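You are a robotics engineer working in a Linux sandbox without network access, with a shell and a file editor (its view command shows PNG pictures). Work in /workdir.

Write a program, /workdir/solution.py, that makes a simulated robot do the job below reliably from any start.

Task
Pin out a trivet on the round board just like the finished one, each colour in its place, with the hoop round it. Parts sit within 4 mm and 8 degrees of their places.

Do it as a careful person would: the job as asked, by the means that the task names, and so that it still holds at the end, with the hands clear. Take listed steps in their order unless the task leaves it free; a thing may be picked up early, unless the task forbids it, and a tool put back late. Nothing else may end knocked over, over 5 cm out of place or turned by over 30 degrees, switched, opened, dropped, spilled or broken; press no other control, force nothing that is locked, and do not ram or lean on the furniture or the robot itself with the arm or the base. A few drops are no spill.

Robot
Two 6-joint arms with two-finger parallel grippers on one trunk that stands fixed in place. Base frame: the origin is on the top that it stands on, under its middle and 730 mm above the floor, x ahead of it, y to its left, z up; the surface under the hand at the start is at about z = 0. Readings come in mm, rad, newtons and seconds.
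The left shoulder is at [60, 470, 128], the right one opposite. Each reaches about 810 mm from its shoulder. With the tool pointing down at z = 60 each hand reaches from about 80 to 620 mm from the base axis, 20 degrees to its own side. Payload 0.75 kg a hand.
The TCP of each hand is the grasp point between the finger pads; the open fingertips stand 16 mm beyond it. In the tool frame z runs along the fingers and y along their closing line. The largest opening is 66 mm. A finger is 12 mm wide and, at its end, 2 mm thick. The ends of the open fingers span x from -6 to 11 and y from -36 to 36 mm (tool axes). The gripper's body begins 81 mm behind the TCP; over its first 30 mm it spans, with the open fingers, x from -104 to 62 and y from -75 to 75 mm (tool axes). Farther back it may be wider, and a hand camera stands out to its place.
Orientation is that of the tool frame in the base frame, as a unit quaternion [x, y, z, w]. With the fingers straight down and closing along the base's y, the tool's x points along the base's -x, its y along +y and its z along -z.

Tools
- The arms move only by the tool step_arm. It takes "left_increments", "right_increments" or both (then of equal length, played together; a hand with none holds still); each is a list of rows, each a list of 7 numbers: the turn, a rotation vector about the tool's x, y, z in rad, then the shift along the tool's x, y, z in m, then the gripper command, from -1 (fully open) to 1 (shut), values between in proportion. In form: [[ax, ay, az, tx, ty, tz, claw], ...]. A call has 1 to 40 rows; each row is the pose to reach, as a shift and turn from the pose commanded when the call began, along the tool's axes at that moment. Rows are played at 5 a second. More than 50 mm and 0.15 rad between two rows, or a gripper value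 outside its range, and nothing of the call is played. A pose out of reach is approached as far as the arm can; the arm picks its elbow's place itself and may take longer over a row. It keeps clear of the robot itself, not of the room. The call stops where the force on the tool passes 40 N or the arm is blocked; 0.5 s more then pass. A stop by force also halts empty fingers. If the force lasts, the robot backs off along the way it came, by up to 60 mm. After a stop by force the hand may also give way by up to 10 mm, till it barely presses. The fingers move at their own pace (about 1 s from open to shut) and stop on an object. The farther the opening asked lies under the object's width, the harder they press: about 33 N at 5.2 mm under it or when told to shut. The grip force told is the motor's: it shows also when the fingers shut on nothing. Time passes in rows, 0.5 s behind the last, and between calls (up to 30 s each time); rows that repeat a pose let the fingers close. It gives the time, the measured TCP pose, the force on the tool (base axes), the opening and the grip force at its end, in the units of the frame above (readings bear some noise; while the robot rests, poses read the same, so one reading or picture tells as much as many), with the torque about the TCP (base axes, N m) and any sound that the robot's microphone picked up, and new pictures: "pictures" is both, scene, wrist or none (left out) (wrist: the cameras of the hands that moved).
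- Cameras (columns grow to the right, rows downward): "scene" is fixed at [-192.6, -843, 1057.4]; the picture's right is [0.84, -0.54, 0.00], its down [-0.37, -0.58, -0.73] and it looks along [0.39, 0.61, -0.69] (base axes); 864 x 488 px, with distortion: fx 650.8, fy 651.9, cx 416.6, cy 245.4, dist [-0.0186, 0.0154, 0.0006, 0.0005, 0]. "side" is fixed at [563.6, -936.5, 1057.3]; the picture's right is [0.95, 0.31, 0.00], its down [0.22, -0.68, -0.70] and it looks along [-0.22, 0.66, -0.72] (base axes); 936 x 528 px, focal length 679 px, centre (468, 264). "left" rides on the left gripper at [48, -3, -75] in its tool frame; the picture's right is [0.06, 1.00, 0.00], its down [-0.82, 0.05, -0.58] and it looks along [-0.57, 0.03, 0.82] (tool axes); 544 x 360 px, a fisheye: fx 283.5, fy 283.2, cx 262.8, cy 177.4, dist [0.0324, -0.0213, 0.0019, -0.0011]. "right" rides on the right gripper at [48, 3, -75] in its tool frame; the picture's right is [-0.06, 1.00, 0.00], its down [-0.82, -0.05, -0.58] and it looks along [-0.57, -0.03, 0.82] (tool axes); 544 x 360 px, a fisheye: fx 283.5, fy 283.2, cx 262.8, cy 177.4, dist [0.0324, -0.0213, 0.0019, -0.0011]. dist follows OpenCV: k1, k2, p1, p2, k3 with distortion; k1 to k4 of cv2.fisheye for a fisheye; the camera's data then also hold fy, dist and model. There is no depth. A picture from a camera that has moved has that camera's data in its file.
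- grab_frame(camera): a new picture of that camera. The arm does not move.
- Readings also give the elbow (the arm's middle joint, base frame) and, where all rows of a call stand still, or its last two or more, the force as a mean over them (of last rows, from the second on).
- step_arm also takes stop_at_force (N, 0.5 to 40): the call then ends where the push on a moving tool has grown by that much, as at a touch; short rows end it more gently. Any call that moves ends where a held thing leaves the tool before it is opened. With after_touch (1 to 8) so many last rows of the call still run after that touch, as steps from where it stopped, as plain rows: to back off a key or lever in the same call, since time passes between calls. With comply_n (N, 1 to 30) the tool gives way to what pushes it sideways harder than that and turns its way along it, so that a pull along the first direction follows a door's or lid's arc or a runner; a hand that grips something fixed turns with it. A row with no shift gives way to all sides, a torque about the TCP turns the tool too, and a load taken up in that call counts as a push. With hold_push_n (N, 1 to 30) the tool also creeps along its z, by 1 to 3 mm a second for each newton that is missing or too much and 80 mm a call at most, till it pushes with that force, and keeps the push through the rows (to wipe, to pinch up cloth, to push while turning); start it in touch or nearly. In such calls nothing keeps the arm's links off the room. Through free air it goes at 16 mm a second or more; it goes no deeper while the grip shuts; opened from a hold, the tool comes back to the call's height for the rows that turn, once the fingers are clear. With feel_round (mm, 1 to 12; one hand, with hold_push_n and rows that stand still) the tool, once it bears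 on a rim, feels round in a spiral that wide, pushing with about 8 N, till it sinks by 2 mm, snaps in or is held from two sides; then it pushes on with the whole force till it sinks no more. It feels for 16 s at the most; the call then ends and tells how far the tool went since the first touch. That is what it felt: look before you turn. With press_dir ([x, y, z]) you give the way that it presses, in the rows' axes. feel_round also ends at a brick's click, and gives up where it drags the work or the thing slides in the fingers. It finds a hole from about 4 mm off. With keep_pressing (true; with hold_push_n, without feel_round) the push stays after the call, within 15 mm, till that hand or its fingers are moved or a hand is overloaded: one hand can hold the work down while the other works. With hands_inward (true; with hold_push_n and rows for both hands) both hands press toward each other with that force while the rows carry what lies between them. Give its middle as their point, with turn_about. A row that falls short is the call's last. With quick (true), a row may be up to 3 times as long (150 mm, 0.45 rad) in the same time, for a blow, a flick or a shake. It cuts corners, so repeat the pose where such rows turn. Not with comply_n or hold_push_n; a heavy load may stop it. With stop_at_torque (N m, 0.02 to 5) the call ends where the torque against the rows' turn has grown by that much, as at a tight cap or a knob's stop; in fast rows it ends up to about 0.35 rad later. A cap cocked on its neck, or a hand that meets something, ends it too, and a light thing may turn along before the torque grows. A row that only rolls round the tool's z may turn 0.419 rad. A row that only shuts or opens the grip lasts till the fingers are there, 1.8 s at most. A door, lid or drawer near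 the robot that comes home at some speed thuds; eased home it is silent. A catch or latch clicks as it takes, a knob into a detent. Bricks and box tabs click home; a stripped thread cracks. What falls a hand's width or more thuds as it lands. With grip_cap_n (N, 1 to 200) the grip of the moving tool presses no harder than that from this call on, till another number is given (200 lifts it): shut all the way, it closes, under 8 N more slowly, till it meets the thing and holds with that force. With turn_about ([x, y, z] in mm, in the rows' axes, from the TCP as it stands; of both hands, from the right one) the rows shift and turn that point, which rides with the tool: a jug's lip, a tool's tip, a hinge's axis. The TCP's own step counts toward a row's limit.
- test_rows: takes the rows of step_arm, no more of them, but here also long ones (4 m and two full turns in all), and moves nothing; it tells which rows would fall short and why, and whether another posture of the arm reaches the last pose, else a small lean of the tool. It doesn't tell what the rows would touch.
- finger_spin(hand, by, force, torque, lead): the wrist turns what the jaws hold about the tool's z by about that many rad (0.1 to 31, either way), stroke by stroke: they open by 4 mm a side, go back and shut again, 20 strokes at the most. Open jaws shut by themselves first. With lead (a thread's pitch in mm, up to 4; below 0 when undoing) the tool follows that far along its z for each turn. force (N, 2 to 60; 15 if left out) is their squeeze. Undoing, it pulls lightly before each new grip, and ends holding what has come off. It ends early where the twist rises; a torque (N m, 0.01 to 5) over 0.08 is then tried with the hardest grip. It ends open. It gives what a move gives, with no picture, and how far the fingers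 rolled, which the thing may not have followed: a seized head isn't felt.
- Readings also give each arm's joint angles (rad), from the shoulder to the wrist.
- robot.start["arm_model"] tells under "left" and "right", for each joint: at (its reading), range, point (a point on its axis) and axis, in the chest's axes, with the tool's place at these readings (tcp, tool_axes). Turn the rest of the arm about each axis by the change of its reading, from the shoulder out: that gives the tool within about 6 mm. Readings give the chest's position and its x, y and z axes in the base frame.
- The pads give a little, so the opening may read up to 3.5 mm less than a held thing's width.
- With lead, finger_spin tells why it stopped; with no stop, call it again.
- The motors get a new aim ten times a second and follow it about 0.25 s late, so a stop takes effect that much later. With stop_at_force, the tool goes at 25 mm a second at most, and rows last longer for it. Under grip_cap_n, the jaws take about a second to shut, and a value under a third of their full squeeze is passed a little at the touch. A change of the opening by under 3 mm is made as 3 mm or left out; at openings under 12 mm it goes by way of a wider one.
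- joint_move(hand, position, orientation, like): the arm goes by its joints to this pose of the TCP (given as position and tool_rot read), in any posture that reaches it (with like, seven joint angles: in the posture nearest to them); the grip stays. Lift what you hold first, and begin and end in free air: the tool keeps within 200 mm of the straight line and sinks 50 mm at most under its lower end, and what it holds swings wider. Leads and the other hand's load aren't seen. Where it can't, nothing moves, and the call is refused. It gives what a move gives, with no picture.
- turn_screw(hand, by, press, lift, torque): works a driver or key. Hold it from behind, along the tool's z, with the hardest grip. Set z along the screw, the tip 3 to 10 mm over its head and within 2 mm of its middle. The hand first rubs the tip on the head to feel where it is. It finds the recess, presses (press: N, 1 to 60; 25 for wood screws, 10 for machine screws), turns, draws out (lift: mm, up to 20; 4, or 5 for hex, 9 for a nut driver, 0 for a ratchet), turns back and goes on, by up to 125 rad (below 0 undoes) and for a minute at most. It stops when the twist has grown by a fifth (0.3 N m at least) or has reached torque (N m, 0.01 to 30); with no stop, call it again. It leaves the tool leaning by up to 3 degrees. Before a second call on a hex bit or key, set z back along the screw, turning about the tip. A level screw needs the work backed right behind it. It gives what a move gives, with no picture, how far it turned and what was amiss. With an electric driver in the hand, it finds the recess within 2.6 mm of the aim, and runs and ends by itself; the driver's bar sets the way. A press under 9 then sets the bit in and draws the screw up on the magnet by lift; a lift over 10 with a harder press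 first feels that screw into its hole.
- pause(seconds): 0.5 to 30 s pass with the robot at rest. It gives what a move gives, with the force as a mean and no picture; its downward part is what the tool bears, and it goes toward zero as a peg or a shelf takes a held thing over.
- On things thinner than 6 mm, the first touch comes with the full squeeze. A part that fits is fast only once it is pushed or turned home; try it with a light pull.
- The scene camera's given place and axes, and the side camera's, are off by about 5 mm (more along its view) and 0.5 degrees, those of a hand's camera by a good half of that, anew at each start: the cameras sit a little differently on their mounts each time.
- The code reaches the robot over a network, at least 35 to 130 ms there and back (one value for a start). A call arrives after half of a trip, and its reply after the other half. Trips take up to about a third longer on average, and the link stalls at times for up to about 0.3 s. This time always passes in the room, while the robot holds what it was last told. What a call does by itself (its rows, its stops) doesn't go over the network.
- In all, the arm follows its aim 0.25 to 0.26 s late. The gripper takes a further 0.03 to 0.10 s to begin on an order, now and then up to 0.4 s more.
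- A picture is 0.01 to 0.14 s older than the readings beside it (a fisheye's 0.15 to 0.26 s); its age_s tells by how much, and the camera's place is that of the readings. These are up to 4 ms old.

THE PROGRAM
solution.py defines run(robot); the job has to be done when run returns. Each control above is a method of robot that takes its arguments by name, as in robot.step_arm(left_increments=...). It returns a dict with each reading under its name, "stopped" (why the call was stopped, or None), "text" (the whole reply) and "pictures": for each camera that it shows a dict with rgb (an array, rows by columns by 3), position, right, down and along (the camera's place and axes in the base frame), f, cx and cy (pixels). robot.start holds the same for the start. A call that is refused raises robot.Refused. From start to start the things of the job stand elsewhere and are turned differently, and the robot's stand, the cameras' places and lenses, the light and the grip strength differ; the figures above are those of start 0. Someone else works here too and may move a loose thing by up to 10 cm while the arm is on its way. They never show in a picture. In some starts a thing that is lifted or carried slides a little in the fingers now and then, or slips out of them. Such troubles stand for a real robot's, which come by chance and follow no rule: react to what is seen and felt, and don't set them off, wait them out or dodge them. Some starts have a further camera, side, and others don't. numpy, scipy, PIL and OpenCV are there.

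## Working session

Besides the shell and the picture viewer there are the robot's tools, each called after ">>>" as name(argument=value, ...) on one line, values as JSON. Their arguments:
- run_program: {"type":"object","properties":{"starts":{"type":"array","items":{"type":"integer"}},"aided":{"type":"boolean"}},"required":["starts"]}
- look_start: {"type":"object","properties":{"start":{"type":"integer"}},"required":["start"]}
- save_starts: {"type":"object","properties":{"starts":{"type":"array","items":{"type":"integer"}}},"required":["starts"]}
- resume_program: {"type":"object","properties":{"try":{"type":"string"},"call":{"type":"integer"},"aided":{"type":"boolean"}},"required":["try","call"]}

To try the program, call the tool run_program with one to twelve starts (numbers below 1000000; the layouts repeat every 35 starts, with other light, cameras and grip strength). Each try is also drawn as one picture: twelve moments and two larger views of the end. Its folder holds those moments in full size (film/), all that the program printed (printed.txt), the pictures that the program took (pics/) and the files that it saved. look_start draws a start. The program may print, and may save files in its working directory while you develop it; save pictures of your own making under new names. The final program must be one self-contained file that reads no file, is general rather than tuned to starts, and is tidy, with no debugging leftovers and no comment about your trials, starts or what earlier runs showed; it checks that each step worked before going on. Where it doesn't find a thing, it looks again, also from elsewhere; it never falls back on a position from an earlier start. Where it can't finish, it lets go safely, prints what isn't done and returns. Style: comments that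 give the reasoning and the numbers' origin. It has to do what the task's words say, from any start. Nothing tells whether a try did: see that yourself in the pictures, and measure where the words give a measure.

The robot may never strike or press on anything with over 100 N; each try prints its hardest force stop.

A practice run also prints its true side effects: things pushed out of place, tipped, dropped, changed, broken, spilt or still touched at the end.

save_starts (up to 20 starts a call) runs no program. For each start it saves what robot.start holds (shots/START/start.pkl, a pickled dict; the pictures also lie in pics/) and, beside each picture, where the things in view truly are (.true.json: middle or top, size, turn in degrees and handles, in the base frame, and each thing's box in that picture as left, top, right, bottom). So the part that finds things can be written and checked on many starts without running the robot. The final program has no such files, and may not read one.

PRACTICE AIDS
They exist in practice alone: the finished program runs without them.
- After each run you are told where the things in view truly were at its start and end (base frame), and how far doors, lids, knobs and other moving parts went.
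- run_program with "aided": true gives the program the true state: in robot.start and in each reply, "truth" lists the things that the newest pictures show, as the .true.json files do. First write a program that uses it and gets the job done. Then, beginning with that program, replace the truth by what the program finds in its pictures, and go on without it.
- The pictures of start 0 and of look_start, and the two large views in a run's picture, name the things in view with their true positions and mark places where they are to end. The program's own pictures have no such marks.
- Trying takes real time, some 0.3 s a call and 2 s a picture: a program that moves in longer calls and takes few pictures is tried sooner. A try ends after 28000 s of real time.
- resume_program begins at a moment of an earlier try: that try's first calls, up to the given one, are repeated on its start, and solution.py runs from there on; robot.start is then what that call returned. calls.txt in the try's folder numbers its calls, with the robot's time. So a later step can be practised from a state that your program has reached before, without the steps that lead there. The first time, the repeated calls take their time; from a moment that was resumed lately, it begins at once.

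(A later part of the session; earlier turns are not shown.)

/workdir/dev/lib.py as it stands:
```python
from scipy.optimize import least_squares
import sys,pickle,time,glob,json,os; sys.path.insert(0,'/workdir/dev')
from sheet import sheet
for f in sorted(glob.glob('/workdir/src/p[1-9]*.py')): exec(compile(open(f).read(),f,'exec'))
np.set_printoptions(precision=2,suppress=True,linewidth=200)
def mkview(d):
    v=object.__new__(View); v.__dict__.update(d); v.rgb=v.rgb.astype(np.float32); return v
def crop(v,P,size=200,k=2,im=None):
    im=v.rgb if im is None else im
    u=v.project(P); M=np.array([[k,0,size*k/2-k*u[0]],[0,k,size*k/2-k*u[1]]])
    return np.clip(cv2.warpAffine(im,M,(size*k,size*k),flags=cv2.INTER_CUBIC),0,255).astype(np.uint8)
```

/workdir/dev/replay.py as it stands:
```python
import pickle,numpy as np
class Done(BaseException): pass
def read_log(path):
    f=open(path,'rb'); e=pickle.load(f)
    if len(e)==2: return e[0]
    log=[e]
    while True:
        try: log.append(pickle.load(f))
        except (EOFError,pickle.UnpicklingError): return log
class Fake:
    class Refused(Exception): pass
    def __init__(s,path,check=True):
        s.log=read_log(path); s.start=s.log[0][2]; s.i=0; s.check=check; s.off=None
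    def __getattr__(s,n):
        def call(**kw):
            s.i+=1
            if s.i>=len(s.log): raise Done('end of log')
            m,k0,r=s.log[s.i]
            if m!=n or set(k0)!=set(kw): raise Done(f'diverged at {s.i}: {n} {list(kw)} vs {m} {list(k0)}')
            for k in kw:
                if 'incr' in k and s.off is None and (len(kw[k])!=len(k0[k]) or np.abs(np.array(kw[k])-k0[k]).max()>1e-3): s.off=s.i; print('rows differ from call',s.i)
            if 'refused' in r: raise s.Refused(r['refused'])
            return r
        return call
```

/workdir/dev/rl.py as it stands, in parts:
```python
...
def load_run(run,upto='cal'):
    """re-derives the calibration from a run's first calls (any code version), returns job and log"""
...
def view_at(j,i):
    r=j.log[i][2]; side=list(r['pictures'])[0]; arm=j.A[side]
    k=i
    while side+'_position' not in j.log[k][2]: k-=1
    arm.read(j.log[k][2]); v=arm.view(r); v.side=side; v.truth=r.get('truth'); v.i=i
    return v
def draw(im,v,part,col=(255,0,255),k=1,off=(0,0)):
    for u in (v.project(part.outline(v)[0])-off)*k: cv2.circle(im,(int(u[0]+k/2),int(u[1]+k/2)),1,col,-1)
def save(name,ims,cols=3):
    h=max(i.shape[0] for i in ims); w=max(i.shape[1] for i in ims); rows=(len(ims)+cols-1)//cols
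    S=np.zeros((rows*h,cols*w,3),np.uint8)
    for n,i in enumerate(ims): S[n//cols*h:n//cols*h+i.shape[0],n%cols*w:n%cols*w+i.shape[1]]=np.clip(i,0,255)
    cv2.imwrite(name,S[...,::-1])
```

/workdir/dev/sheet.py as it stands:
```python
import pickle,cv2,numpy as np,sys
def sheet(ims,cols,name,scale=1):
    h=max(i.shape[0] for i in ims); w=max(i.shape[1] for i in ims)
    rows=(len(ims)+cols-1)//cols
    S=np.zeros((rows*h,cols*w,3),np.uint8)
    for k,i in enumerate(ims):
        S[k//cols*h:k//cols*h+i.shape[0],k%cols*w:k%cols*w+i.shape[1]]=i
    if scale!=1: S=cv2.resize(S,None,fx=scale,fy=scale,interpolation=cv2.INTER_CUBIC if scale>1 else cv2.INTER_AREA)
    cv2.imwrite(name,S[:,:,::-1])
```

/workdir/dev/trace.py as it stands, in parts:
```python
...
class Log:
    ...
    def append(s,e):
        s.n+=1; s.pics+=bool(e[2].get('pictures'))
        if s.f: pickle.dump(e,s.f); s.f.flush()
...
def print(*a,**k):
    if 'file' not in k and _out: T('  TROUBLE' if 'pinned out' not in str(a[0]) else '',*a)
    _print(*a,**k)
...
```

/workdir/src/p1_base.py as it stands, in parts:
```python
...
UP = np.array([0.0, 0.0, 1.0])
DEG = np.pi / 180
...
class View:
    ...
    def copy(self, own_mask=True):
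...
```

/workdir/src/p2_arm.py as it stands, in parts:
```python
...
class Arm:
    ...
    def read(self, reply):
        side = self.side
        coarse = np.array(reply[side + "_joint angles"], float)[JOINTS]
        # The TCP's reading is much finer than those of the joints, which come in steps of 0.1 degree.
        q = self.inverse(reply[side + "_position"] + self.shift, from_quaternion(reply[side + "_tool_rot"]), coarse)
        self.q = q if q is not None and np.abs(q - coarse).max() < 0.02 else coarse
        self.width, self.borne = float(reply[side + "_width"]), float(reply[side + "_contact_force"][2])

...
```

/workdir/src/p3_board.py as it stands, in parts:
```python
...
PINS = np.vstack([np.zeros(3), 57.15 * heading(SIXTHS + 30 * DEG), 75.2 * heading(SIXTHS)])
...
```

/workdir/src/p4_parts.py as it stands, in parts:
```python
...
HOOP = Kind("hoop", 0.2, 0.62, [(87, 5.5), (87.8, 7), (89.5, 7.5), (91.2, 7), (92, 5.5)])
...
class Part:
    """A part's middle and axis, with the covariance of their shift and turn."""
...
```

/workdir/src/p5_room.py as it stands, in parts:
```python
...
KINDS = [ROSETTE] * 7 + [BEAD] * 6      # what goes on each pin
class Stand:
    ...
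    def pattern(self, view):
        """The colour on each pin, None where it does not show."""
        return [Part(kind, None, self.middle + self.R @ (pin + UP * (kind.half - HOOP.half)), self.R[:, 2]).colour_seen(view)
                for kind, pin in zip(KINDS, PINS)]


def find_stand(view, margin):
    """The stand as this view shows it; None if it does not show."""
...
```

```bash
cd /workdir; head -c 29000 src/p7_job.py
```

```text
# ---------------------------------------------------------------- the job

class Grip:
    """How a kind of part is held.

    depths: tool z of its middle, the firmest first; the others keep the fingertips off what it lies on.
    opening: to come down round it, 5 mm or more a side. widths: what the gripper reads on it.
    tilts: least, best and greatest lean of the hand (degrees) at which the camera sees it well enough to place it.
    release: how high over its seat it is let go, so that the fingertips stay over the rosettes.
    """

    def __init__(self, depths, opening, widths, tilts, release):
        self.depths, self.opening, self.widths, self.tilts, self.release = depths, opening, widths, tilts, release


GRIPS = {ROSETTE: Grip((11.5, 13, 14.3), 66, (51, 58), (-6, 8, 31), 10.5),
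         BEAD: Grip((11, 13, 14.5), 30, (12, 19.5), (-26, -3, 26), 8),
         HOOP: Grip((14, 16, 18), 22, (1, 9), (-16, 0, 26), 3)}
PAD = 3.0           # tool x of the middle of the fingertips
HOVER = 22.0        # the last look at a part is taken from this far over it
MAX_LEAN = 46 * DEG
# A part finds its pin from 2 mm off; after a miss it is tried that much ahead, behind and to the sides.
RETRIES = [(0, 0), (0, 0), (1.8, 0), (-1.8, 0), (0, 1.8), (0, -1.8)]


def holds(arm):
    """Whether the fingers still stand as far apart as their load is wide."""
    return bool(arm.load) and GRIPS[arm.load.kind].widths[0] < arm.width < GRIPS[arm.load.kind].widths[1]


def lean_for(load):
    """The hand's tilt and roll at which its load stands upright."""
    x, y, z = load.axis * np.sign(load.axis[2] + 1e-9)
    return np.arctan2(x, z), np.clip(-np.arctan2(y, z), -0.15, 0.15)


def release_height(load):
    """A load that sits deep in the fingers is let go higher, by 3 mm at most, as they reach farther down beside it."""
    grip = GRIPS[load.kind]
    return grip.release + np.clip(grip.depths[0] - load.centre[2], 0, 3)


def cheapest(options, extra):
    """Of options (cost, ...), the one for which cost + extra(...)[0] is least: (that sum, the rest of what extra gave)."""
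    best = None
    for cost, *option in sorted(options, key=lambda option: option[0]):
        if best and cost >= best[0]:
            break
        more = extra(*option)
        if more and (not best or cost + more[0] < best[0]):
            best = (cost + more[0], *more[1:])
    return best


class Job(Bench):
    def __init__(self, robot):
        super().__init__(robot)
        self.seats, self.failed_grasps = [], []

    # Planning.

    def work_posture(self, arm, p, R, load, fingers, heights):
        """(cost, posture) for gripping or letting go in this pose; None if it is out of reach or in the way of things."""
        turn = wrap(bearing(np.cross(R[:, 1], UP)) - bearing(p - arm.shoulder))
        P = p + fingers @ R.T
        cost = next((cost for margin, cost in ((6, 0), (4, 1), (2, 4)) if heights.gap(P, margin) > 1), None)
        q = None if cost is None else arm.posture(p, R)
        if q is None:
            return None
        # The last bit down is done without the wrist, so the hand leans differently above the work.
        hover = arm.shifted(q, load.centre * [1, 0, 1], HOVER * UP)
        above, lean = arm.forward(hover)
        raised = arm.posture(above + max(self.rise(above, lean, load), 0) * UP, lean)
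        if raised is None:
            return None
        tight = {28: 0, 16: 0.2, 8: 1, 4: 4}.get(min(self.room(arm, posture) for posture in (q, hover, raised)))
        # Near full stretch shoulder and elbow work against each other, and their friction spoils fine moves.
        stretch = max(0, norm(p - R[:, 2] * arm.hand_length - arm.shoulder) / arm.reach - 0.85) / 0.1
        return None if tight is None else (cost + tight + (turn / (110 * DEG)) ** 2 + stretch ** 2, q)

    def plan_release(self, arm, load, centre, heights, tilt, roll):
        """(cost, posture) that holds the load with its middle at centre and the hand at this lean."""
        width = 2 * load.kind.radius if load.kind is not HOOP else 5
        fingers = finger_points(width, width + 10)

        def extra(yaw):
            R = pointing(bearing(centre - arm.shoulder) + yaw * DEG, tilt, roll)
            return self.work_posture(arm, centre - R @ load.centre, R, load, fingers, heights)

        return cheapest([(abs(yaw) / 1000, yaw) for yaw in range(-160, 161, 10)], extra)

    def plan_seating(self, arm, load, seat, heights):
        grip = GRIPS[seat.kind]
        if not grip.tilts[0] - 5 <= lean_for(load)[0] / DEG <= grip.tilts[2] + 5:
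            return None
        return self.plan_release(arm, load, seat.centre + release_height(load) * UP, heights, *lean_for(load))

    def plan_grasp(self, part, seat):
        """The arm, its posture and the load's pose in the hand; if it can be, so that the part can go straight to its seat."""
        grip, heights, seating = GRIPS[part.kind], self.obstacles(part), {}
        low, best, high = grip.tilts
        fingers = finger_points(2 * part.kind.radius if part.kind is not HOOP else 5, grip.opening)
        # The fingers close across the part's axis. Failing that, a bead can be taken any way to get it into the open.
        axes = [(0, part.axis), (0, -part.axis)] + ([(8, UP)] if part.kind is BEAD and part.tilt() > 5 * DEG else [])
        options = []
        for (cost, axis), yaw, tilt in itertools.product(axes, range(0, 360, 12), range(-90, 91, 6)):
            if axis[2] < -0.7:
                continue
            R = turn_between(UP, axis) @ pointing(bearing(axis) + yaw * DEG, tilt * DEG)
            lean = np.arccos(np.clip(-R[2, 2], -1, 1))
            if abs(R[2, 1]) < 0.2 and lean < MAX_LEAN:
                cost += min(((tilt - best) / 14) ** 2, 4 + abs(tilt - best) / 20) + (lean / (35 * DEG)) ** 2
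                cost += 5 * sum(norm(rotvec(R.T @ other)) < 25 * DEG for other in self.failed_grasps)
                for arm, (k, depth), side in itertools.product(self.arms, enumerate(grip.depths),
                                                               (-HOOP_WALL, HOOP_WALL) if part.kind is HOOP else (0,)):
                    options.append((cost + k + 0.2 * arm.parked, arm, R, np.array([PAD, side, depth])))

        def extra(arm, R, centre):
            load = Part(part.kind, part.colour, centre, R.T @ part.axis)
            grasp = self.work_posture(arm, part.centre - R @ centre, R, load, fingers, heights)
            if not grasp:
                return None
            tilt = round(lean_for(load)[0] / DEG)
            key = (arm, tilt, centre[1])
            if key not in seating:
                seating[key] = low <= tilt <= high and abs(load.axis[1]) < 0.1 and self.plan_seating(arm, load, seat, heights)
            # Setting it down on the way to take it anew costs as much as a tight squeeze and a poor view together.
            return grasp[0] + (seating[key][0] if seating[key] else 9), arm, grasp[1], load, bool(seating[key])

        plan = cheapest(options, extra)
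        if not plan:
            raise Trouble(f"no hand can get at the {part}")
        return plan[1:]

    # Handling.

    def pick(self, part, arm, q, load):
        grip, pad = GRIPS[part.kind], load.centre * [1, 0, 1]
        R = arm.forward(q)[1]
        self.failed_grasps.append(R)
        arm.opening = grip.opening
        view = self.travel(arm, arm.shifted(q, pad, HOVER * UP))
        # Away from the board the arm is off by a few mm, differently in each posture, but little in height.
        seen = part.fit(view, doubt([3, 3, 0.5], [0.01, 0.01, 0]), (16, 7, 3, 2))
        if seen.match < 0.45:
            raise Trouble(f"the {part} is no longer where it was")
        goal = seen.centre + R @ (pad - load.centre)
        arm.settle(pad, goal + HOVER * UP, 1.5, 5, 2)
        arm.nudge(pad, goal + 2 * UP)
        arm.settle(pad, goal, 1.2, 0.8, 6)
        # Fingertips that have landed on the part stay 5 mm or more too high.
        off = arm.place_of(pad) - goal
        if norm(level(off)) > 3 or abs(off[2]) > 4.5:
            raise Trouble(f"the fingers did not get down round the {part}")
        load = seen.within(*arm.pose())
        view = arm.grip(0, look=True)
        # The closing fingers centre the part between them and set its axis across them.
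        load.centre[1] = np.sign(load.centre[1]) * HOOP_WALL if part.kind is HOOP else 0
        load.axis = unit(load.axis * [1, abs(load.axis[1]) > 0.25, 1])
        load.covariance = doubt(0, 0)
        arm.load, load.swell = load, None
        self.check_load(arm, view, [1.5, 1, 1], [0.02, 0.06, 0.02])
        arm.nudge(pad, goal + 14 * UP)
        self.failed_grasps.pop()

    def check_load(self, arm, view, shift=(2.5, 0.3, 2.5), turn=(0.01, 0.1, 0.01)):
        """Refits the load's pose in the hand; it may have slid, turned about the fingers' closing line, or gone."""
        load = arm.load
        if not holds(arm):
            raise Trouble(f"the {load} is not in the fingers")
        view = view.copy(False)
        view.p, view.R = arm.mount
        slack = doubt(shift, turn, load.centre * [0, 1, 0])

        def merit(fit):
            """A clear bore speaks for a bead's tilt; else the pose that asks for less movement is the likelier."""
            return fit.match + min(fit.bore, 0.35) - 0.25 * fit.angle_to(load) - 0.02 * norm(fit.centre - load.centre)

        # A wide search can catch on other edges, so it has to do clearly better than one that stays close to an earlier fit.
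        best = load.fit(view, doubt(0.3, 0.003), (3, 2), load.swell)
        top = merit(best) + (-0.15 if load.swell is None else 0.15)
        for angle in (0, 18, -18, 36, -36, 54, -54, 75, -75):
            start = Part(load.kind, load.colour, load.centre, rot([0, angle * DEG, 0]) @ load.axis, load.covariance)
            fit = start.fit(view, slack, (14, 6, 3, 2), load.swell)
            if merit(fit) > top:
                best, top = fit, merit(fit)
            if top > (1 if load.kind is BEAD else max(0.45, 0.75 * load.match)):
                break
        if best.match < 0.35:
            raise Trouble(f"the {load} does not show in the fingers")
        # Distance is judged poorly by size: where nothing has moved across the picture, the first fit holds.
        moved = norm(np.cross(best.centre - load.centre, unit(load.centre - view.p)))
        if load.swell is None or moved > 0.5 or best.angle_to(load) > min(4 * DEG, 1.5 / load.kind.radius):
            arm.load = best

    def board_shift(self, arm, view, point):
        """How far from its place in the model this view shows a point over the board."""
        placed = self.by_board(view, [arm.load.placed(*view.tool)])
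        return view.p + view.R @ placed.R.T @ (point - placed.p) - point

    @staticmethod
    def underside(load):
        """The middle of the load's lower face, in tool axes."""
        return load.centre + load.axis * np.sign(load.axis[2]) * load.kind.half

    def lower(self, arm, goal):
        """Brings the load's underside to the goal. A nudge would tip the hand, too much so for the wide hoop."""
        point = self.underside(arm.load)
        if arm.load.kind is HOOP:
            p, R = arm.pose()
            arm.go(p + goal - arm.place_of(point), R)
        else:
            arm.nudge(point, goal)

    def insert(self, arm, seat):
        """Threads the load onto its pin, or lays it round the rest; tells whether it is there, ready to be let go."""
        foot = seat.centre - seat.kind.half * UP
        tip = foot + PIN_HEIGHT * UP
        for ahead, aside in RETRIES:
            plan = self.plan_seating(arm, arm.load, seat, self.obstacles())
            if not plan:
                return False
            p, R = arm.forward(plan[1])
            forward, way = unit(np.cross(R[:, 1], UP)), (PIN_HEIGHT + 14 - release_height(arm.load)) * UP
            # A bead waits a little beyond its pin, so that the camera sees the pin itself.
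            hover = (arm.posture(p + way, R) if seat.kind is HOOP else
                     arm.shifted(plan[1], self.underside(arm.load), way + 12 * forward * (seat.kind is BEAD)))
            planned, leeway = arm.load, (2 if seat.kind is HOOP else 5) * DEG
            view = self.travel(arm, plan[1] if hover is None else hover)
            self.check_load(arm, view)
            if arm.load.angle_to(planned) > leeway:
                continue
            shift = self.board_shift(arm, view, tip)
            offset = ahead * forward + aside * np.cross(UP, forward)
            self.lower(arm, tip + shift + offset + 6 * UP)
            view = arm.look()
            self.check_load(arm, view)
            if arm.load.angle_to(planned) > 1.5 * leeway:
                continue
            shift = (shift + self.board_shift(arm, view, tip)) / 2 + offset
            # The last bit of the way onto the pin is left to the shoulder, so that no other joint can jump.
            point = self.underside(arm.load)
            arc = arm.levers(arm.joints(), point)[1][1]
            arc = UP if seat.kind is HOOP else arc / arc[2]
            arm.settle(point, tip + shift + 3.5 * arc, 0.6, 1.8, 8)
            self.lower(arm, arm.place_of(point) - (arm.place_of(point) - tip - shift + 4 * UP)[2] * arc)
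            goal = foot + shift + release_height(arm.load) * UP
            self.lower(arm, goal)
            arm.settle(self.underside(arm.load), goal, 2, 1.5, 2, press=True)
            self.check_load(arm, arm.look())
            # What has missed its pin holds the soft arm up, is pushed aside, or tips in the fingers.
            off, tilt = arm.place_of(self.underside(arm.load)) - goal, arm.load.placed(*arm.pose()).tilt()
            if norm(level(off)) < 4 and off[2] < 5 and tilt < (4 if seat.kind is HOOP else 25) * DEG:
                return True
            self.lower(arm, tip + shift + 12 * UP)
        return False

    def set_down(self, arm, seat):
        """Lowers the load onto a bare spot of the table that both this arm and the one nearest to its seat reach well."""
        load, heights = arm.load, self.obstacles()
        bare = ((heights.top < 0) & (self.wood == 0)).astype(np.uint8)
        space = cv2.distanceTransform(bare, cv2.DIST_L2, 5) * Heights.CELL
        spots = block((20, -460, 0), (580, 460, 0), 20)
        spots = spots[space[heights.cells(spots)] > load.kind.radius + 16]
        helper = min(self.arms, key=lambda other: norm(other.shoulder - seat.centre)) if load.kind is not HOOP else arm
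        cost = sum(np.maximum(np.abs(norm(level(spots - other.shoulder)) - 380) - 110, 0) for other in (arm, helper))
        cost += 0.2 * norm(spots - seat.centre) + 2 * np.maximum(170 - norm(spots), 0) - np.minimum(space[heights.cells(spots)], 45)
        # The fingertips stay over the table, which turns a tipped part upright as it is lowered.
        tilt, roll = lean_for(load)
        tilt = np.clip(tilt, -32 * DEG, 44 * DEG)
        height = max(load.kind.half + 1.5, 2.5 - ((TIPS - load.centre) @ pointing(0, tilt, roll)[2]).min())
        for spot in spots[np.argsort(cost)][:120]:
            plan = self.plan_release(arm, load, spot + height * UP, heights, tilt, roll)
            if plan:
                self.check_load(arm, self.travel(arm, arm.shifted(plan[1], load.centre, HOVER * UP)))
                arm.nudge(arm.load.centre, spot + (height + 2) * UP)
                arm.settle(arm.load.centre, spot + height * UP, 3, 1, 3)
                return
        raise Trouble(f"there is no room to set the {load} down")

    def let_go(self, arm):
        """Opens a little, rises clear, and notes where the part has to be looked for."""
        part, point = arm.load.placed(*arm.pose()), arm.load.centre * [1, 0, 1]
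        part.centre[2] = part.kind.half + BOARD_HEIGHT * self.on_board(part)
        arm.load = None
        self.loose.append(part)
        arm.grip(max(arm.width + 9, 15))
        arm.nudge(point, arm.place_of(point) + 24 * UP)
        return part

    # Checking.

    @staticmethod
    def sits(part, seat):
        """Within the 4 mm and 8 degrees that are asked; only a pin lets a part lie that close to its seat."""
        # A bead's pin hides the bore that tells its tilt, and leaves it none; the hoop has 3 mm of play round the rest.
        tilt, play = {BEAD: (90, 2.8), ROSETTE: (5, 2.8), HOOP: (3, 3.8)}[part.kind]
        off = part.centre - seat.centre
        return norm(level(off)) < play and abs(off[2]) < play and part.tilt() <= tilt * DEG

    def shows(self, view, seat):
        """Whether this view, placed by the board, shows the right part lying in the seat."""
        part = seat.fit(view, doubt([1, 1, 1.5], 0.07), (5, 3, 2))
        sound = part.match > seat.kind.sure - 0.28 and part.seen > 0.6
        return sound and self.sits(part, seat) and part.colour_seen(view) == seat.colour

    def review(self):
        """Looks over the whole board; what no view shows in its seat is dealt with again."""
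        doubtful = list(self.seated)
        for view in itertools.islice(self.views_of(self.board.centre, 250), 3):
            view = self.by_board(view)
            doubtful = [seat for seat in doubtful if not self.shows(view, seat)]
            if not doubtful:
                break
        for seat in doubtful:
            self.seated.remove(seat)
            self.loose.append(Part(seat.kind, seat.colour, seat.centre))

    # The whole job.

    def search(self, kind, near):
        """Looks to take: at this spot, then at all the table outward from it, and all that again from other sides."""
        for turn, offset in ((0, 0), (60, 60), (-60, -60)):
            self.ruled_out = []
            yield near, turn
            # From afar a blurred striped rosette passes for a cream one, so the parts of that kind get a close look.
            yield from [(part.centre, turn, 175) for part in self.loose if part.kind is kind]
            spots = block((20, -400, 0), (530, 380, 0), 200) + [offset, offset, 0]
            yield from ((spot, turn) for spot in sorted(spots, key=lambda spot: norm(spot - near)))

    def locate(self, seat):
        """A loose part of the kind and colour for this seat."""
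        looks = None
        for _ in range(110):
            hints = [part for part in self.loose if part.alike(seat)]
            if hints:
                hint = min(hints, key=lambda part: norm(part.centre - seat.centre))
                part = self.inspect(hint)
                if part:
                    return part
                # It has rolled off or been moved, most likely not far.
                self.survey(hint.centre)
                looks = looks or self.search(seat.kind, hint.centre)
            else:
                looks = looks or self.search(seat.kind, seat.centre)
                look = next(looks, None)
                if look is None:
                    break
                self.survey(*look)
        return None

    def lay_aside(self, arm, seat):
        """Gets a load that is still held down to a bare spot or, failing that, to just over what lies under it."""
        if self.rise(*arm.pose(), arm.load) < 20:
            try:
                return self.set_down(arm, seat)
            except Trouble as trouble:
                print(f"While setting the {arm.load} down: {trouble}.")
        p, R = arm.pose()
        fall = self.obstacles(arm.load.placed(p, R)).gap(p + self.shape(arm.load) @ R.T, 4)
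        if fall > 8 and holds(arm):
            arm.go(p - (fall - 4) * UP, R)

    def recover(self, seat):
        """Empties the hands: what is still held is set down, and what has gone is looked for under the hand."""
        for arm in self.arms:
            try:
                if holds(arm):
                    self.lay_aside(arm, seat)
            except Trouble as trouble:
                print(f"While lowering the {arm.load}: {trouble}.")
            if arm.load:
                self.let_go(arm)

    def fill(self, seat):
        """Finds the part for this seat and puts it there, as often as it takes."""
        self.failed_grasps = []
        for _ in range(10):
            try:
                self.recover(seat)
                part = self.locate(seat)
                if part is None:
                    print(f"No {seat} was found.")
                    return
                if self.sits(part, seat):
                    self.seated.append(seat)
                    return
                self.loose.append(part)
                arm, q, load, direct = self.plan_grasp(part, seat)
                self.pick(part, arm, q, load)
                self.loose.remove(part)
                inserted = direct and self.insert(arm, seat)
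                if not inserted:
                    self.set_down(arm, seat)
                part = self.let_go(arm)
                for view in itertools.islice(self.views_of(seat.centre, 250 if seat.kind is HOOP else 175), 2 * inserted):
                    if self.shows(self.by_board(view), seat):
                        self.loose.remove(part)
                        self.seated.append(seat)
                        return
            except Trouble as trouble:
                print(f"Trying again for the {seat}: {trouble}.")
        self.recover(seat)

    def work(self):
        for arm in self.arms:
            self.park(arm)
        self.find_board_and_stand()
        for arm in self.arms:
            self.calibrate(arm)
        colours = self.read_sample()
        self.seats = [Part(kind, colour, pin + kind.half * UP) for kind, colour, pin in zip(KINDS, colours, self.board.world(PINS))]
        self.seats.append(Part(HOOP, "striped", self.board.centre + HOOP.half * UP))
        for row, y in enumerate((-400, -220, -40, 150, 340)):
            for x in (70, 270, 470)[::1 if row % 2 else -1]:
                self.survey(np.array([x, y, 0.0]))
        # The low rosettes go first and the hoop last, so that nothing stands in the fingers' way.
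        for seats in [self.seats[:-1]] * 2 + [self.seats] * 3:
            empty = [seat for seat in seats if seat not in self.seated]
            for seat in empty:
                self.fill(seat)
            if empty:
                self.review()


def run(robot):
    job = Job(robot)
    try:
        job.work()
    except Trouble as trouble:
        print(f"Stopping: {trouble}.")
    for arm in job.arms:
        try:
            if arm.load:
                job.let_go(arm)
            job.park(arm)
        except Trouble as trouble:
            print(f"While clearing away, {trouble}.")
    missing = [str(seat) for seat in job.seats if seat not in job.seated]
    if not job.seats:
        print("Not done: no part has been placed.")
    else:
        print("Not done: " + ", ".join(missing) + "." if missing else "The trivet is pinned out, with the hoop round it.")
```

```bash
cd /workdir; cat dev/trace.py dev/rl.py; cat runs/017_start719/printed.txt | head; ls runs/017_start719 runs/017_start719/pics | head -80; sed -n 1,200p runs/017_start719/trace.txt | cut -c1-200 | tail -60
```

```text
# ======== development tracer (not part of the final program) ========
import pickle,time,traceback
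np.set_printoptions(precision=1,suppress=True,linewidth=200)
class Log:
    def __init__(s): s.n=s.pics=0; s.f=open('log.pkl','wb') if 'TRACE' not in globals() else None
    def __len__(s): return s.n
    def append(s,e):
        s.n+=1; s.pics+=bool(e[2].get('pictures'))
        if s.f: pickle.dump(e,s.f); s.f.flush()
class Tap:
    def __init__(s,robot): s._r=robot; s.start=robot.start; s.Refused=robot.Refused; s.log=Log(); s.log.append(('start',{},robot.start)); s.truth=robot.start.get('truth'); s.t=0
    def __getattr__(s,n):
        f=getattr(s._r,n)
        def call(**kw):
            if len(s.log)>MAXCALLS: raise SystemError('dev abort')
            try: r=f(**kw)
            except s.Refused as e: s.log.append((n,kw,{'refused':str(e)})); raise
            s.log.append((n,kw,r)); s.t=r.get('time_s',s.t)
            if r.get('pictures'): s.truth=r.get('truth')
            if r.get('stopped') or any('reach' in k for k in r): T('   STOP',r.get('stopped'),[(k,r[k]) for k in r if 'reach' in k])
            return r
        return call
_tap=None; _out=None; MAXCALLS=900
def T(*a): print(f'{len(_tap.log)-1:4d} {_tap.t:6.0f}',*a,file=_out,flush=True)
def _true(part,c=None):
    c=part.centre if c is None else c
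    xs=[x for x in (_tap.truth or []) if part.kind.name in x['name'] and norm(np.array(x['centre'])-c)<45]
    if not xs: return ''
    x=min(xs,key=lambda x:norm(np.array(x['centre'])-c)); return f"[true {x['name'].split()[0]} {x['centre']} t{x['tilt']}]"
def _d(p): return f'{p} {p.centre} t{p.tilt()/DEG:.0f} m{p.match:.2f} {_true(p)}' if p else 'None'
def _wrap(cls,name,after,before=None):
    f=cls.__dict__[name]; static=isinstance(f,staticmethod); f=f.__func__ if static else f
    def g(*a,**k):
        pre=before(*a,**k) if before else None
        r=f(*a,**k); after(r,pre,*a,**k); return r
    setattr(cls,name,staticmethod(g) if static else g)
_wrap(Bench,'find_board_and_stand',lambda r,_,s:T('board',s.board.centre,'stand',s.stand.middle,f'{s.stand.yaw/DEG:.0f}'))
_wrap(Bench,'calibrate',lambda r,_,s,a:T('cal',a.side,len(a.sights),s.board.centre,f'{s.board.yaw/DEG:.1f}',a.offsets/DEG,a.shift,f'chi {np.sqrt(np.mean([x.misfit(a,s.board)**2 for x in a.sights])):.2f}'))
_wrap(Bench,'read_sample',lambda r,_,s:T('sample',''.join(c[0] for c in r),s.stand.middle,f'{s.stand.yaw/DEG:.0f}'))
_wrap(Bench,'notice',lambda r,_,s,v:T('   notice',' '.join(f'{p.colour[0]}{p.kind.name[0].upper()}{p.centre.round().astype(int).tolist()}{p.match:.2f}'.replace(' ','')+('' if _tap.truth is None or p.colour in _true(p) else '?FALSE') for p in r)))
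_wrap(Bench,'inspect',lambda r,_,s,h:T('  inspect',h.centre,'->',_d(r)))
_wrap(Job,'fill',lambda r,_,s,seat:T('DONE' if seat in s.seated else 'FAILED',seat,_true(seat)),lambda s,seat:T('FILL',seat,seat.centre))
_wrap(Job,'plan_grasp',lambda r,_,s,p,seat:T('  grasp',r[0].side,'hold',r[2].centre,f'tilt {lean_for(r[2])[0]/DEG:.0f} turn {wrap(bearing(np.cross(r[0].forward(r[1])[1][:,1],UP))-bearing(p.centre-r[0].shoulder))/DEG:.0f}','direct' if r[3] else 'INDIRECT'))
_wrap(Job,'check_load',lambda r,old,s,a,v,*k:T('   load',a.load.centre,np.array(lean_for(a.load))/DEG,f'm{a.load.match:.2f} sw{a.load.swell:.1f} w{a.width:.1f}','same' if old is a.load else 'new','at',a.load.placed(*a.pose()).centre,f't{a.load.placed(*a.pose()).tilt()/DEG:.0f}',_true(a.load,a.load.placed(*a.pose()).centre)),lambda s,a,*k:a.load)
_wrap(Job,'board_shift',lambda r,_,s,a,v,p:T('   shift',r))
_wrap(Arm,'settle',lambda r,n,a,p,g,*k,**kw:T('   settle',norm((a.place_of(p)-g)[:2])<k[0] and abs((a.place_of(p)-g)[2])<k[1],len(_tap.log)-n,a.place_of(p)-g,f'F{a.borne:.0f}'),lambda *a,**k:len(_tap.log))
_wrap(Bench,'travel',lambda r,_,s,a,g:T('   ARRIVE OFF',a.pose()[0]-a.forward(g)[0]) if norm(a.pose()[0]-a.forward(g)[0])>4 else None)
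_wrap(Job,'insert',lambda r,_,s,a,seat:T('  insert',r))
_wrap(Job,'set_down',lambda r,_,s,a,seat:T('  SETDOWN',a.place_of(a.load.centre)))
_print=print
def print(*a,**k):
    if 'file' not in k and _out: T('  TROUBLE' if 'pinned out' not in str(a[0]) else '',*a)
    _print(*a,**k)
def _shows(r,_,s,v,seat):
    p=seat.fit(v,doubt([1,1,1.5],.07),(5,3,2)); T('   shows' if r else '   NOSHOW',seat,p.centre-seat.centre,f't{p.tilt()/DEG:.0f} m{p.match:.2f} s{p.seen:.2f}',p.colour_seen(v),_true(p))
_wrap(Job,'shows',_shows)
_run=run
def run(robot):
    global _tap,_out
    _tap=Tap(robot); _out=open(TRACE if 'TRACE' in globals() else 'trace.txt','w'); t=time.time(); c=time.process_time()
    try: _run(_tap)
    except Exception: T(traceback.format_exc()); raise
    finally:
        T(f'END real {time.time()-t:.0f}s cpu {time.process_time()-c:.0f}s pictures',_tap.log.pics)
exec(open('/workdir/dev/lib.py').read())
from replay import Fake,Done
def load_run(run,upto='cal'):
    """re-derives the calibration from a run's first calls (any code version), returns job and log"""
    f=Fake(f'/workdir/runs/{run}/log.pkl'); log=f.log
    j=Job(f); A={a.side:a for a in j.arms}
    for i,(n,kw,r) in enumerate(log):
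        P=r.get('pictures') or {}
        if n=='grab_frame' and 'scene' in P:
            v=View(P['scene']); j.board=Board(board_candidates(v)[0][1]); j.map_room(find_stand(v,30))
        elif n=='step_arm' and P:
            arm=A[list(P)[0]]; arm.read(r); view=arm.view(r); board=Board(j.board.centre,j.board.yaw)
            if abs(norm(view.p-board.centre))>330 or norm(np.cross(view.R@arm.mount[1].T@SIGHT,board.centre-view.p))>100:
                if len(A['right'].sights)>=3: break
                continue
            if not arm.sights: board.centre=min((p for _,p in board_candidates(view)),key=lambda p:norm(p-board.centre))
            view,_=board.locate_camera(view,(25,15),(15,3*DEG)); board.yaw+=board.turn_seen(view)
            view,spots=board.locate_camera(view,(10,5,3,3),(15,5*DEG))
            if spots>=6: arm.sights.append(Sight(view,board)); calibrate(j.arms,j.board)
        if i>19: break
    j.log=log; j.A=A
    return j
def view_at(j,i):
    r=j.log[i][2]; side=list(r['pictures'])[0]; arm=j.A[side]
    k=i
    while side+'_position' not in j.log[k][2]: k-=1
    arm.read(j.log[k][2]); v=arm.view(r); v.side=side; v.truth=r.get('truth'); v.i=i
    return v
def draw(im,v,part,col=(255,0,255),k=1,off=(0,0)):
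    for u in (v.project(part.outline(v)[0])-off)*k: cv2.circle(im,(int(u[0]+k/2),int(u[1]+k/2)),1,col,-1)
def save(name,ims,cols=3):
    h=max(i.shape[0] for i in ims); w=max(i.shape[1] for i in ims); rows=(len(ims)+cols-1)//cols
    S=np.zeros((rows*h,cols*w,3),np.uint8)
    for n,i in enumerate(ims): S[n//cols*h:n//cols*h+i.shape[0],n%cols*w:n%cols*w+i.shape[1]]=np.clip(i,0,255)
    cv2.imwrite(name,S[...,::-1])
Stopping: the finished trivet's colours could not be read.
Not done: no part has been placed.
runs/017_start719:
calls.txt
film
film.png
log.pkl
pics
printed.txt
solution.py
trace.txt

runs/017_start719/pics:
000_left.json
000_left.png
000_right.json
000_right.png
000_scene.json
000_scene.png
000_side.json
000_side.png
006_scene.json
006_scene.png
007_left.json
007_left.png
009_left.json
009_left.png
010_left.json
010_left.png
012_left.json
012_left.png
013_left.json
013_left.png
015_left.json
015_left.png
016_left.json
016_left.png
020_right.json
020_right.png
022_right.json
022_right.png
023_right.json
023_right.png
025_right.json
025_right.png
026_right.json
026_right.png
028_right.json
028_right.png
029_right.json
029_right.png
031_right.json
031_right.png
033_right.json
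033_right.png
034_right.json
034_right.png
035_right.json
035_right.png
037_right.json
037_right.png
038_right.json
038_right.png
040_right.json
040_right.png
043_left.json
043_left.png
045_left.json
045_left.png
046_left.json
046_left.png
047_left.json
047_left.png
051_right.json
051_right.png
053_right.json
053_right.png
054_right.json
054_right.png
055_right.json
055_right.png
056_right.json
   5     12 board [290.  40.  18.] stand [558.6  47.  109. ] 19
  12     38 cal left 7 [265.1  37.9  18. ] -0.3 [ 0.  -0.1 -0.2  1.   3.7 -1.1] [ 0.  -0.  -0.7] chi 0.59
  20     71 cal right 6 [274.8  40.2  18. ] 0.9 [ 2.8 -0.2  0.9 -5.7 -1.9  0.5] [-0.5  2.2  1.8] chi 1.09
  58    214   TROUBLE Stopping: the finished trivet's colours could not be read.
  59    221   TROUBLE Not done: no part has been placed.
  59    221 END real 222s cpu 11s pictures 49
```

```bash
cd /workdir; cat dev/lib.py; cat > dev/q1.py <<'E'
import sys
exec(open('/workdir/dev/rl.py').read())
j=load_run(sys.argv[1])
ims=[]
for i,(n,kw,r) in enumerate(j.log):
    if i>20 and r.get('pictures'):
        v=view_at(j,i); st=find_stand(v,8)
        im=np.clip(v.rgb,0,255).astype(np.uint8).copy()
        if st:
            pat=st.pattern(v); print(i,v.side,st.middle.round(),round(st.yaw/DEG),''.join((c or '-')[0] for c in pat))
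            for kind,pin in zip(KINDS,PINS): draw(im,v,Part(kind,None,st.middle+st.R@(pin+UP*(kind.half-HOOP.half)),st.R[:,2]))
        else: print(i,v.side,None)
        ims.append(im)
save('t.png',ims[:12:2],3)
E
python dev/q1.py 017_start719
```

```text
from scipy.optimize import least_squares
import sys,pickle,time,glob,json,os; sys.path.insert(0,'/workdir/dev')
from sheet import sheet
for f in sorted(glob.glob('/workdir/src/p[1-9]*.py')): exec(compile(open(f).read(),f,'exec'))
np.set_printoptions(precision=2,suppress=True,linewidth=200)
def mkview(d):
    v=object.__new__(View); v.__dict__.update(d); v.rgb=v.rgb.astype(np.float32); return v
def crop(v,P,size=200,k=2,im=None):
    im=v.rgb if im is None else im
    u=v.project(P); M=np.array([[k,0,size*k/2-k*u[0]],[0,k,size*k/2-k*u[1]]])
    return np.clip(cv2.warpAffine(im,M,(size*k,size*k),flags=cv2.INTER_CUBIC),0,255).astype(np.uint8)
21 right [544.  43. 105.] 16 sb-rbcrcgcgcg
22 right [544.  42. 106.] 16 sb-rbcrcgcgcg
23 right [541.  43. 106.] 19 sb-rbcrcgcg-g
24 right [540.  40. 106.] 18 sb-rbcrcg-gcg
25 right [541.  42. 107.] 17 sb-rbcrc-cgcg
26 right [541.  43. 105.] 20 sb-rbcrcgcg-g
27 right [540.  44. 105.] 19 sb-rbcrcgcg-g
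29 left [545.  41. 106.] 17 sb-rbcrcg-gcg
30 left [542.  43. 106.] 13 sb-rbcr-gcg-g
31 left [541.  41. 106.] 13 sb-rbcrcgcgcg
32 left [542.  39. 107.] 14 sb-rbcrcgcgcg
34 right [541.  39. 106.] 17 sb-rbcrcgcgcg
35 right [540.  39. 106.] 16 sb-rbcrcgcgcg
36 right [541.  39. 106.] 18 sb-rbcrcg-gcg
37 right [540.  39. 106.] 18 sb-rbcrcg-gcg
38 right [544.  40. 106.] 16 sb-rbcrcgcgcg
39 right [540.  39. 106.] 19 sbcrbcrcgcg-g
40 right [539.  39. 105.] 20 sb-rbcrcg-g-g
42 left [541.  42. 106.] 17 sb-rbcrcgcgcg
43 left [543.  40. 106.] 16 sb-rbcrcgcgcg
44 left [541.  40. 106.] 14 sb-rbcrcgcgcg
45 left [545.  39. 106.] 13 sb-rbcrcgcgcg
47 right [543.  41. 106.] 16 sb-rbcrc--gcg
48 right [544.  44. 107.] 13 sb-rbcrcg-gcg
49 right [541.  42. 106.] 21 sb-rbcrcgcg-g
50 right [543.  44. 106.] 18 sb-rbcrcgcg-g
51 right [546.  42. 106.] 16 sb-rbcrc--gcg
52 right [538.  43. 105.] 17 sb-rbcrcgcgcg
53 right [543.  43. 105.] 22 sb-rbcrcg-g--
55 left [545.  41. 105.] 14 sb-rbcr-g-gcg
56 left [545.  40. 107.] 16 sb-rbcrc--gcg
57 left [541.  38. 107.] 16 sb-rbcrcgcgcg
58 left [544.  42. 107.] 12 sb-rbcrc--gcg
```

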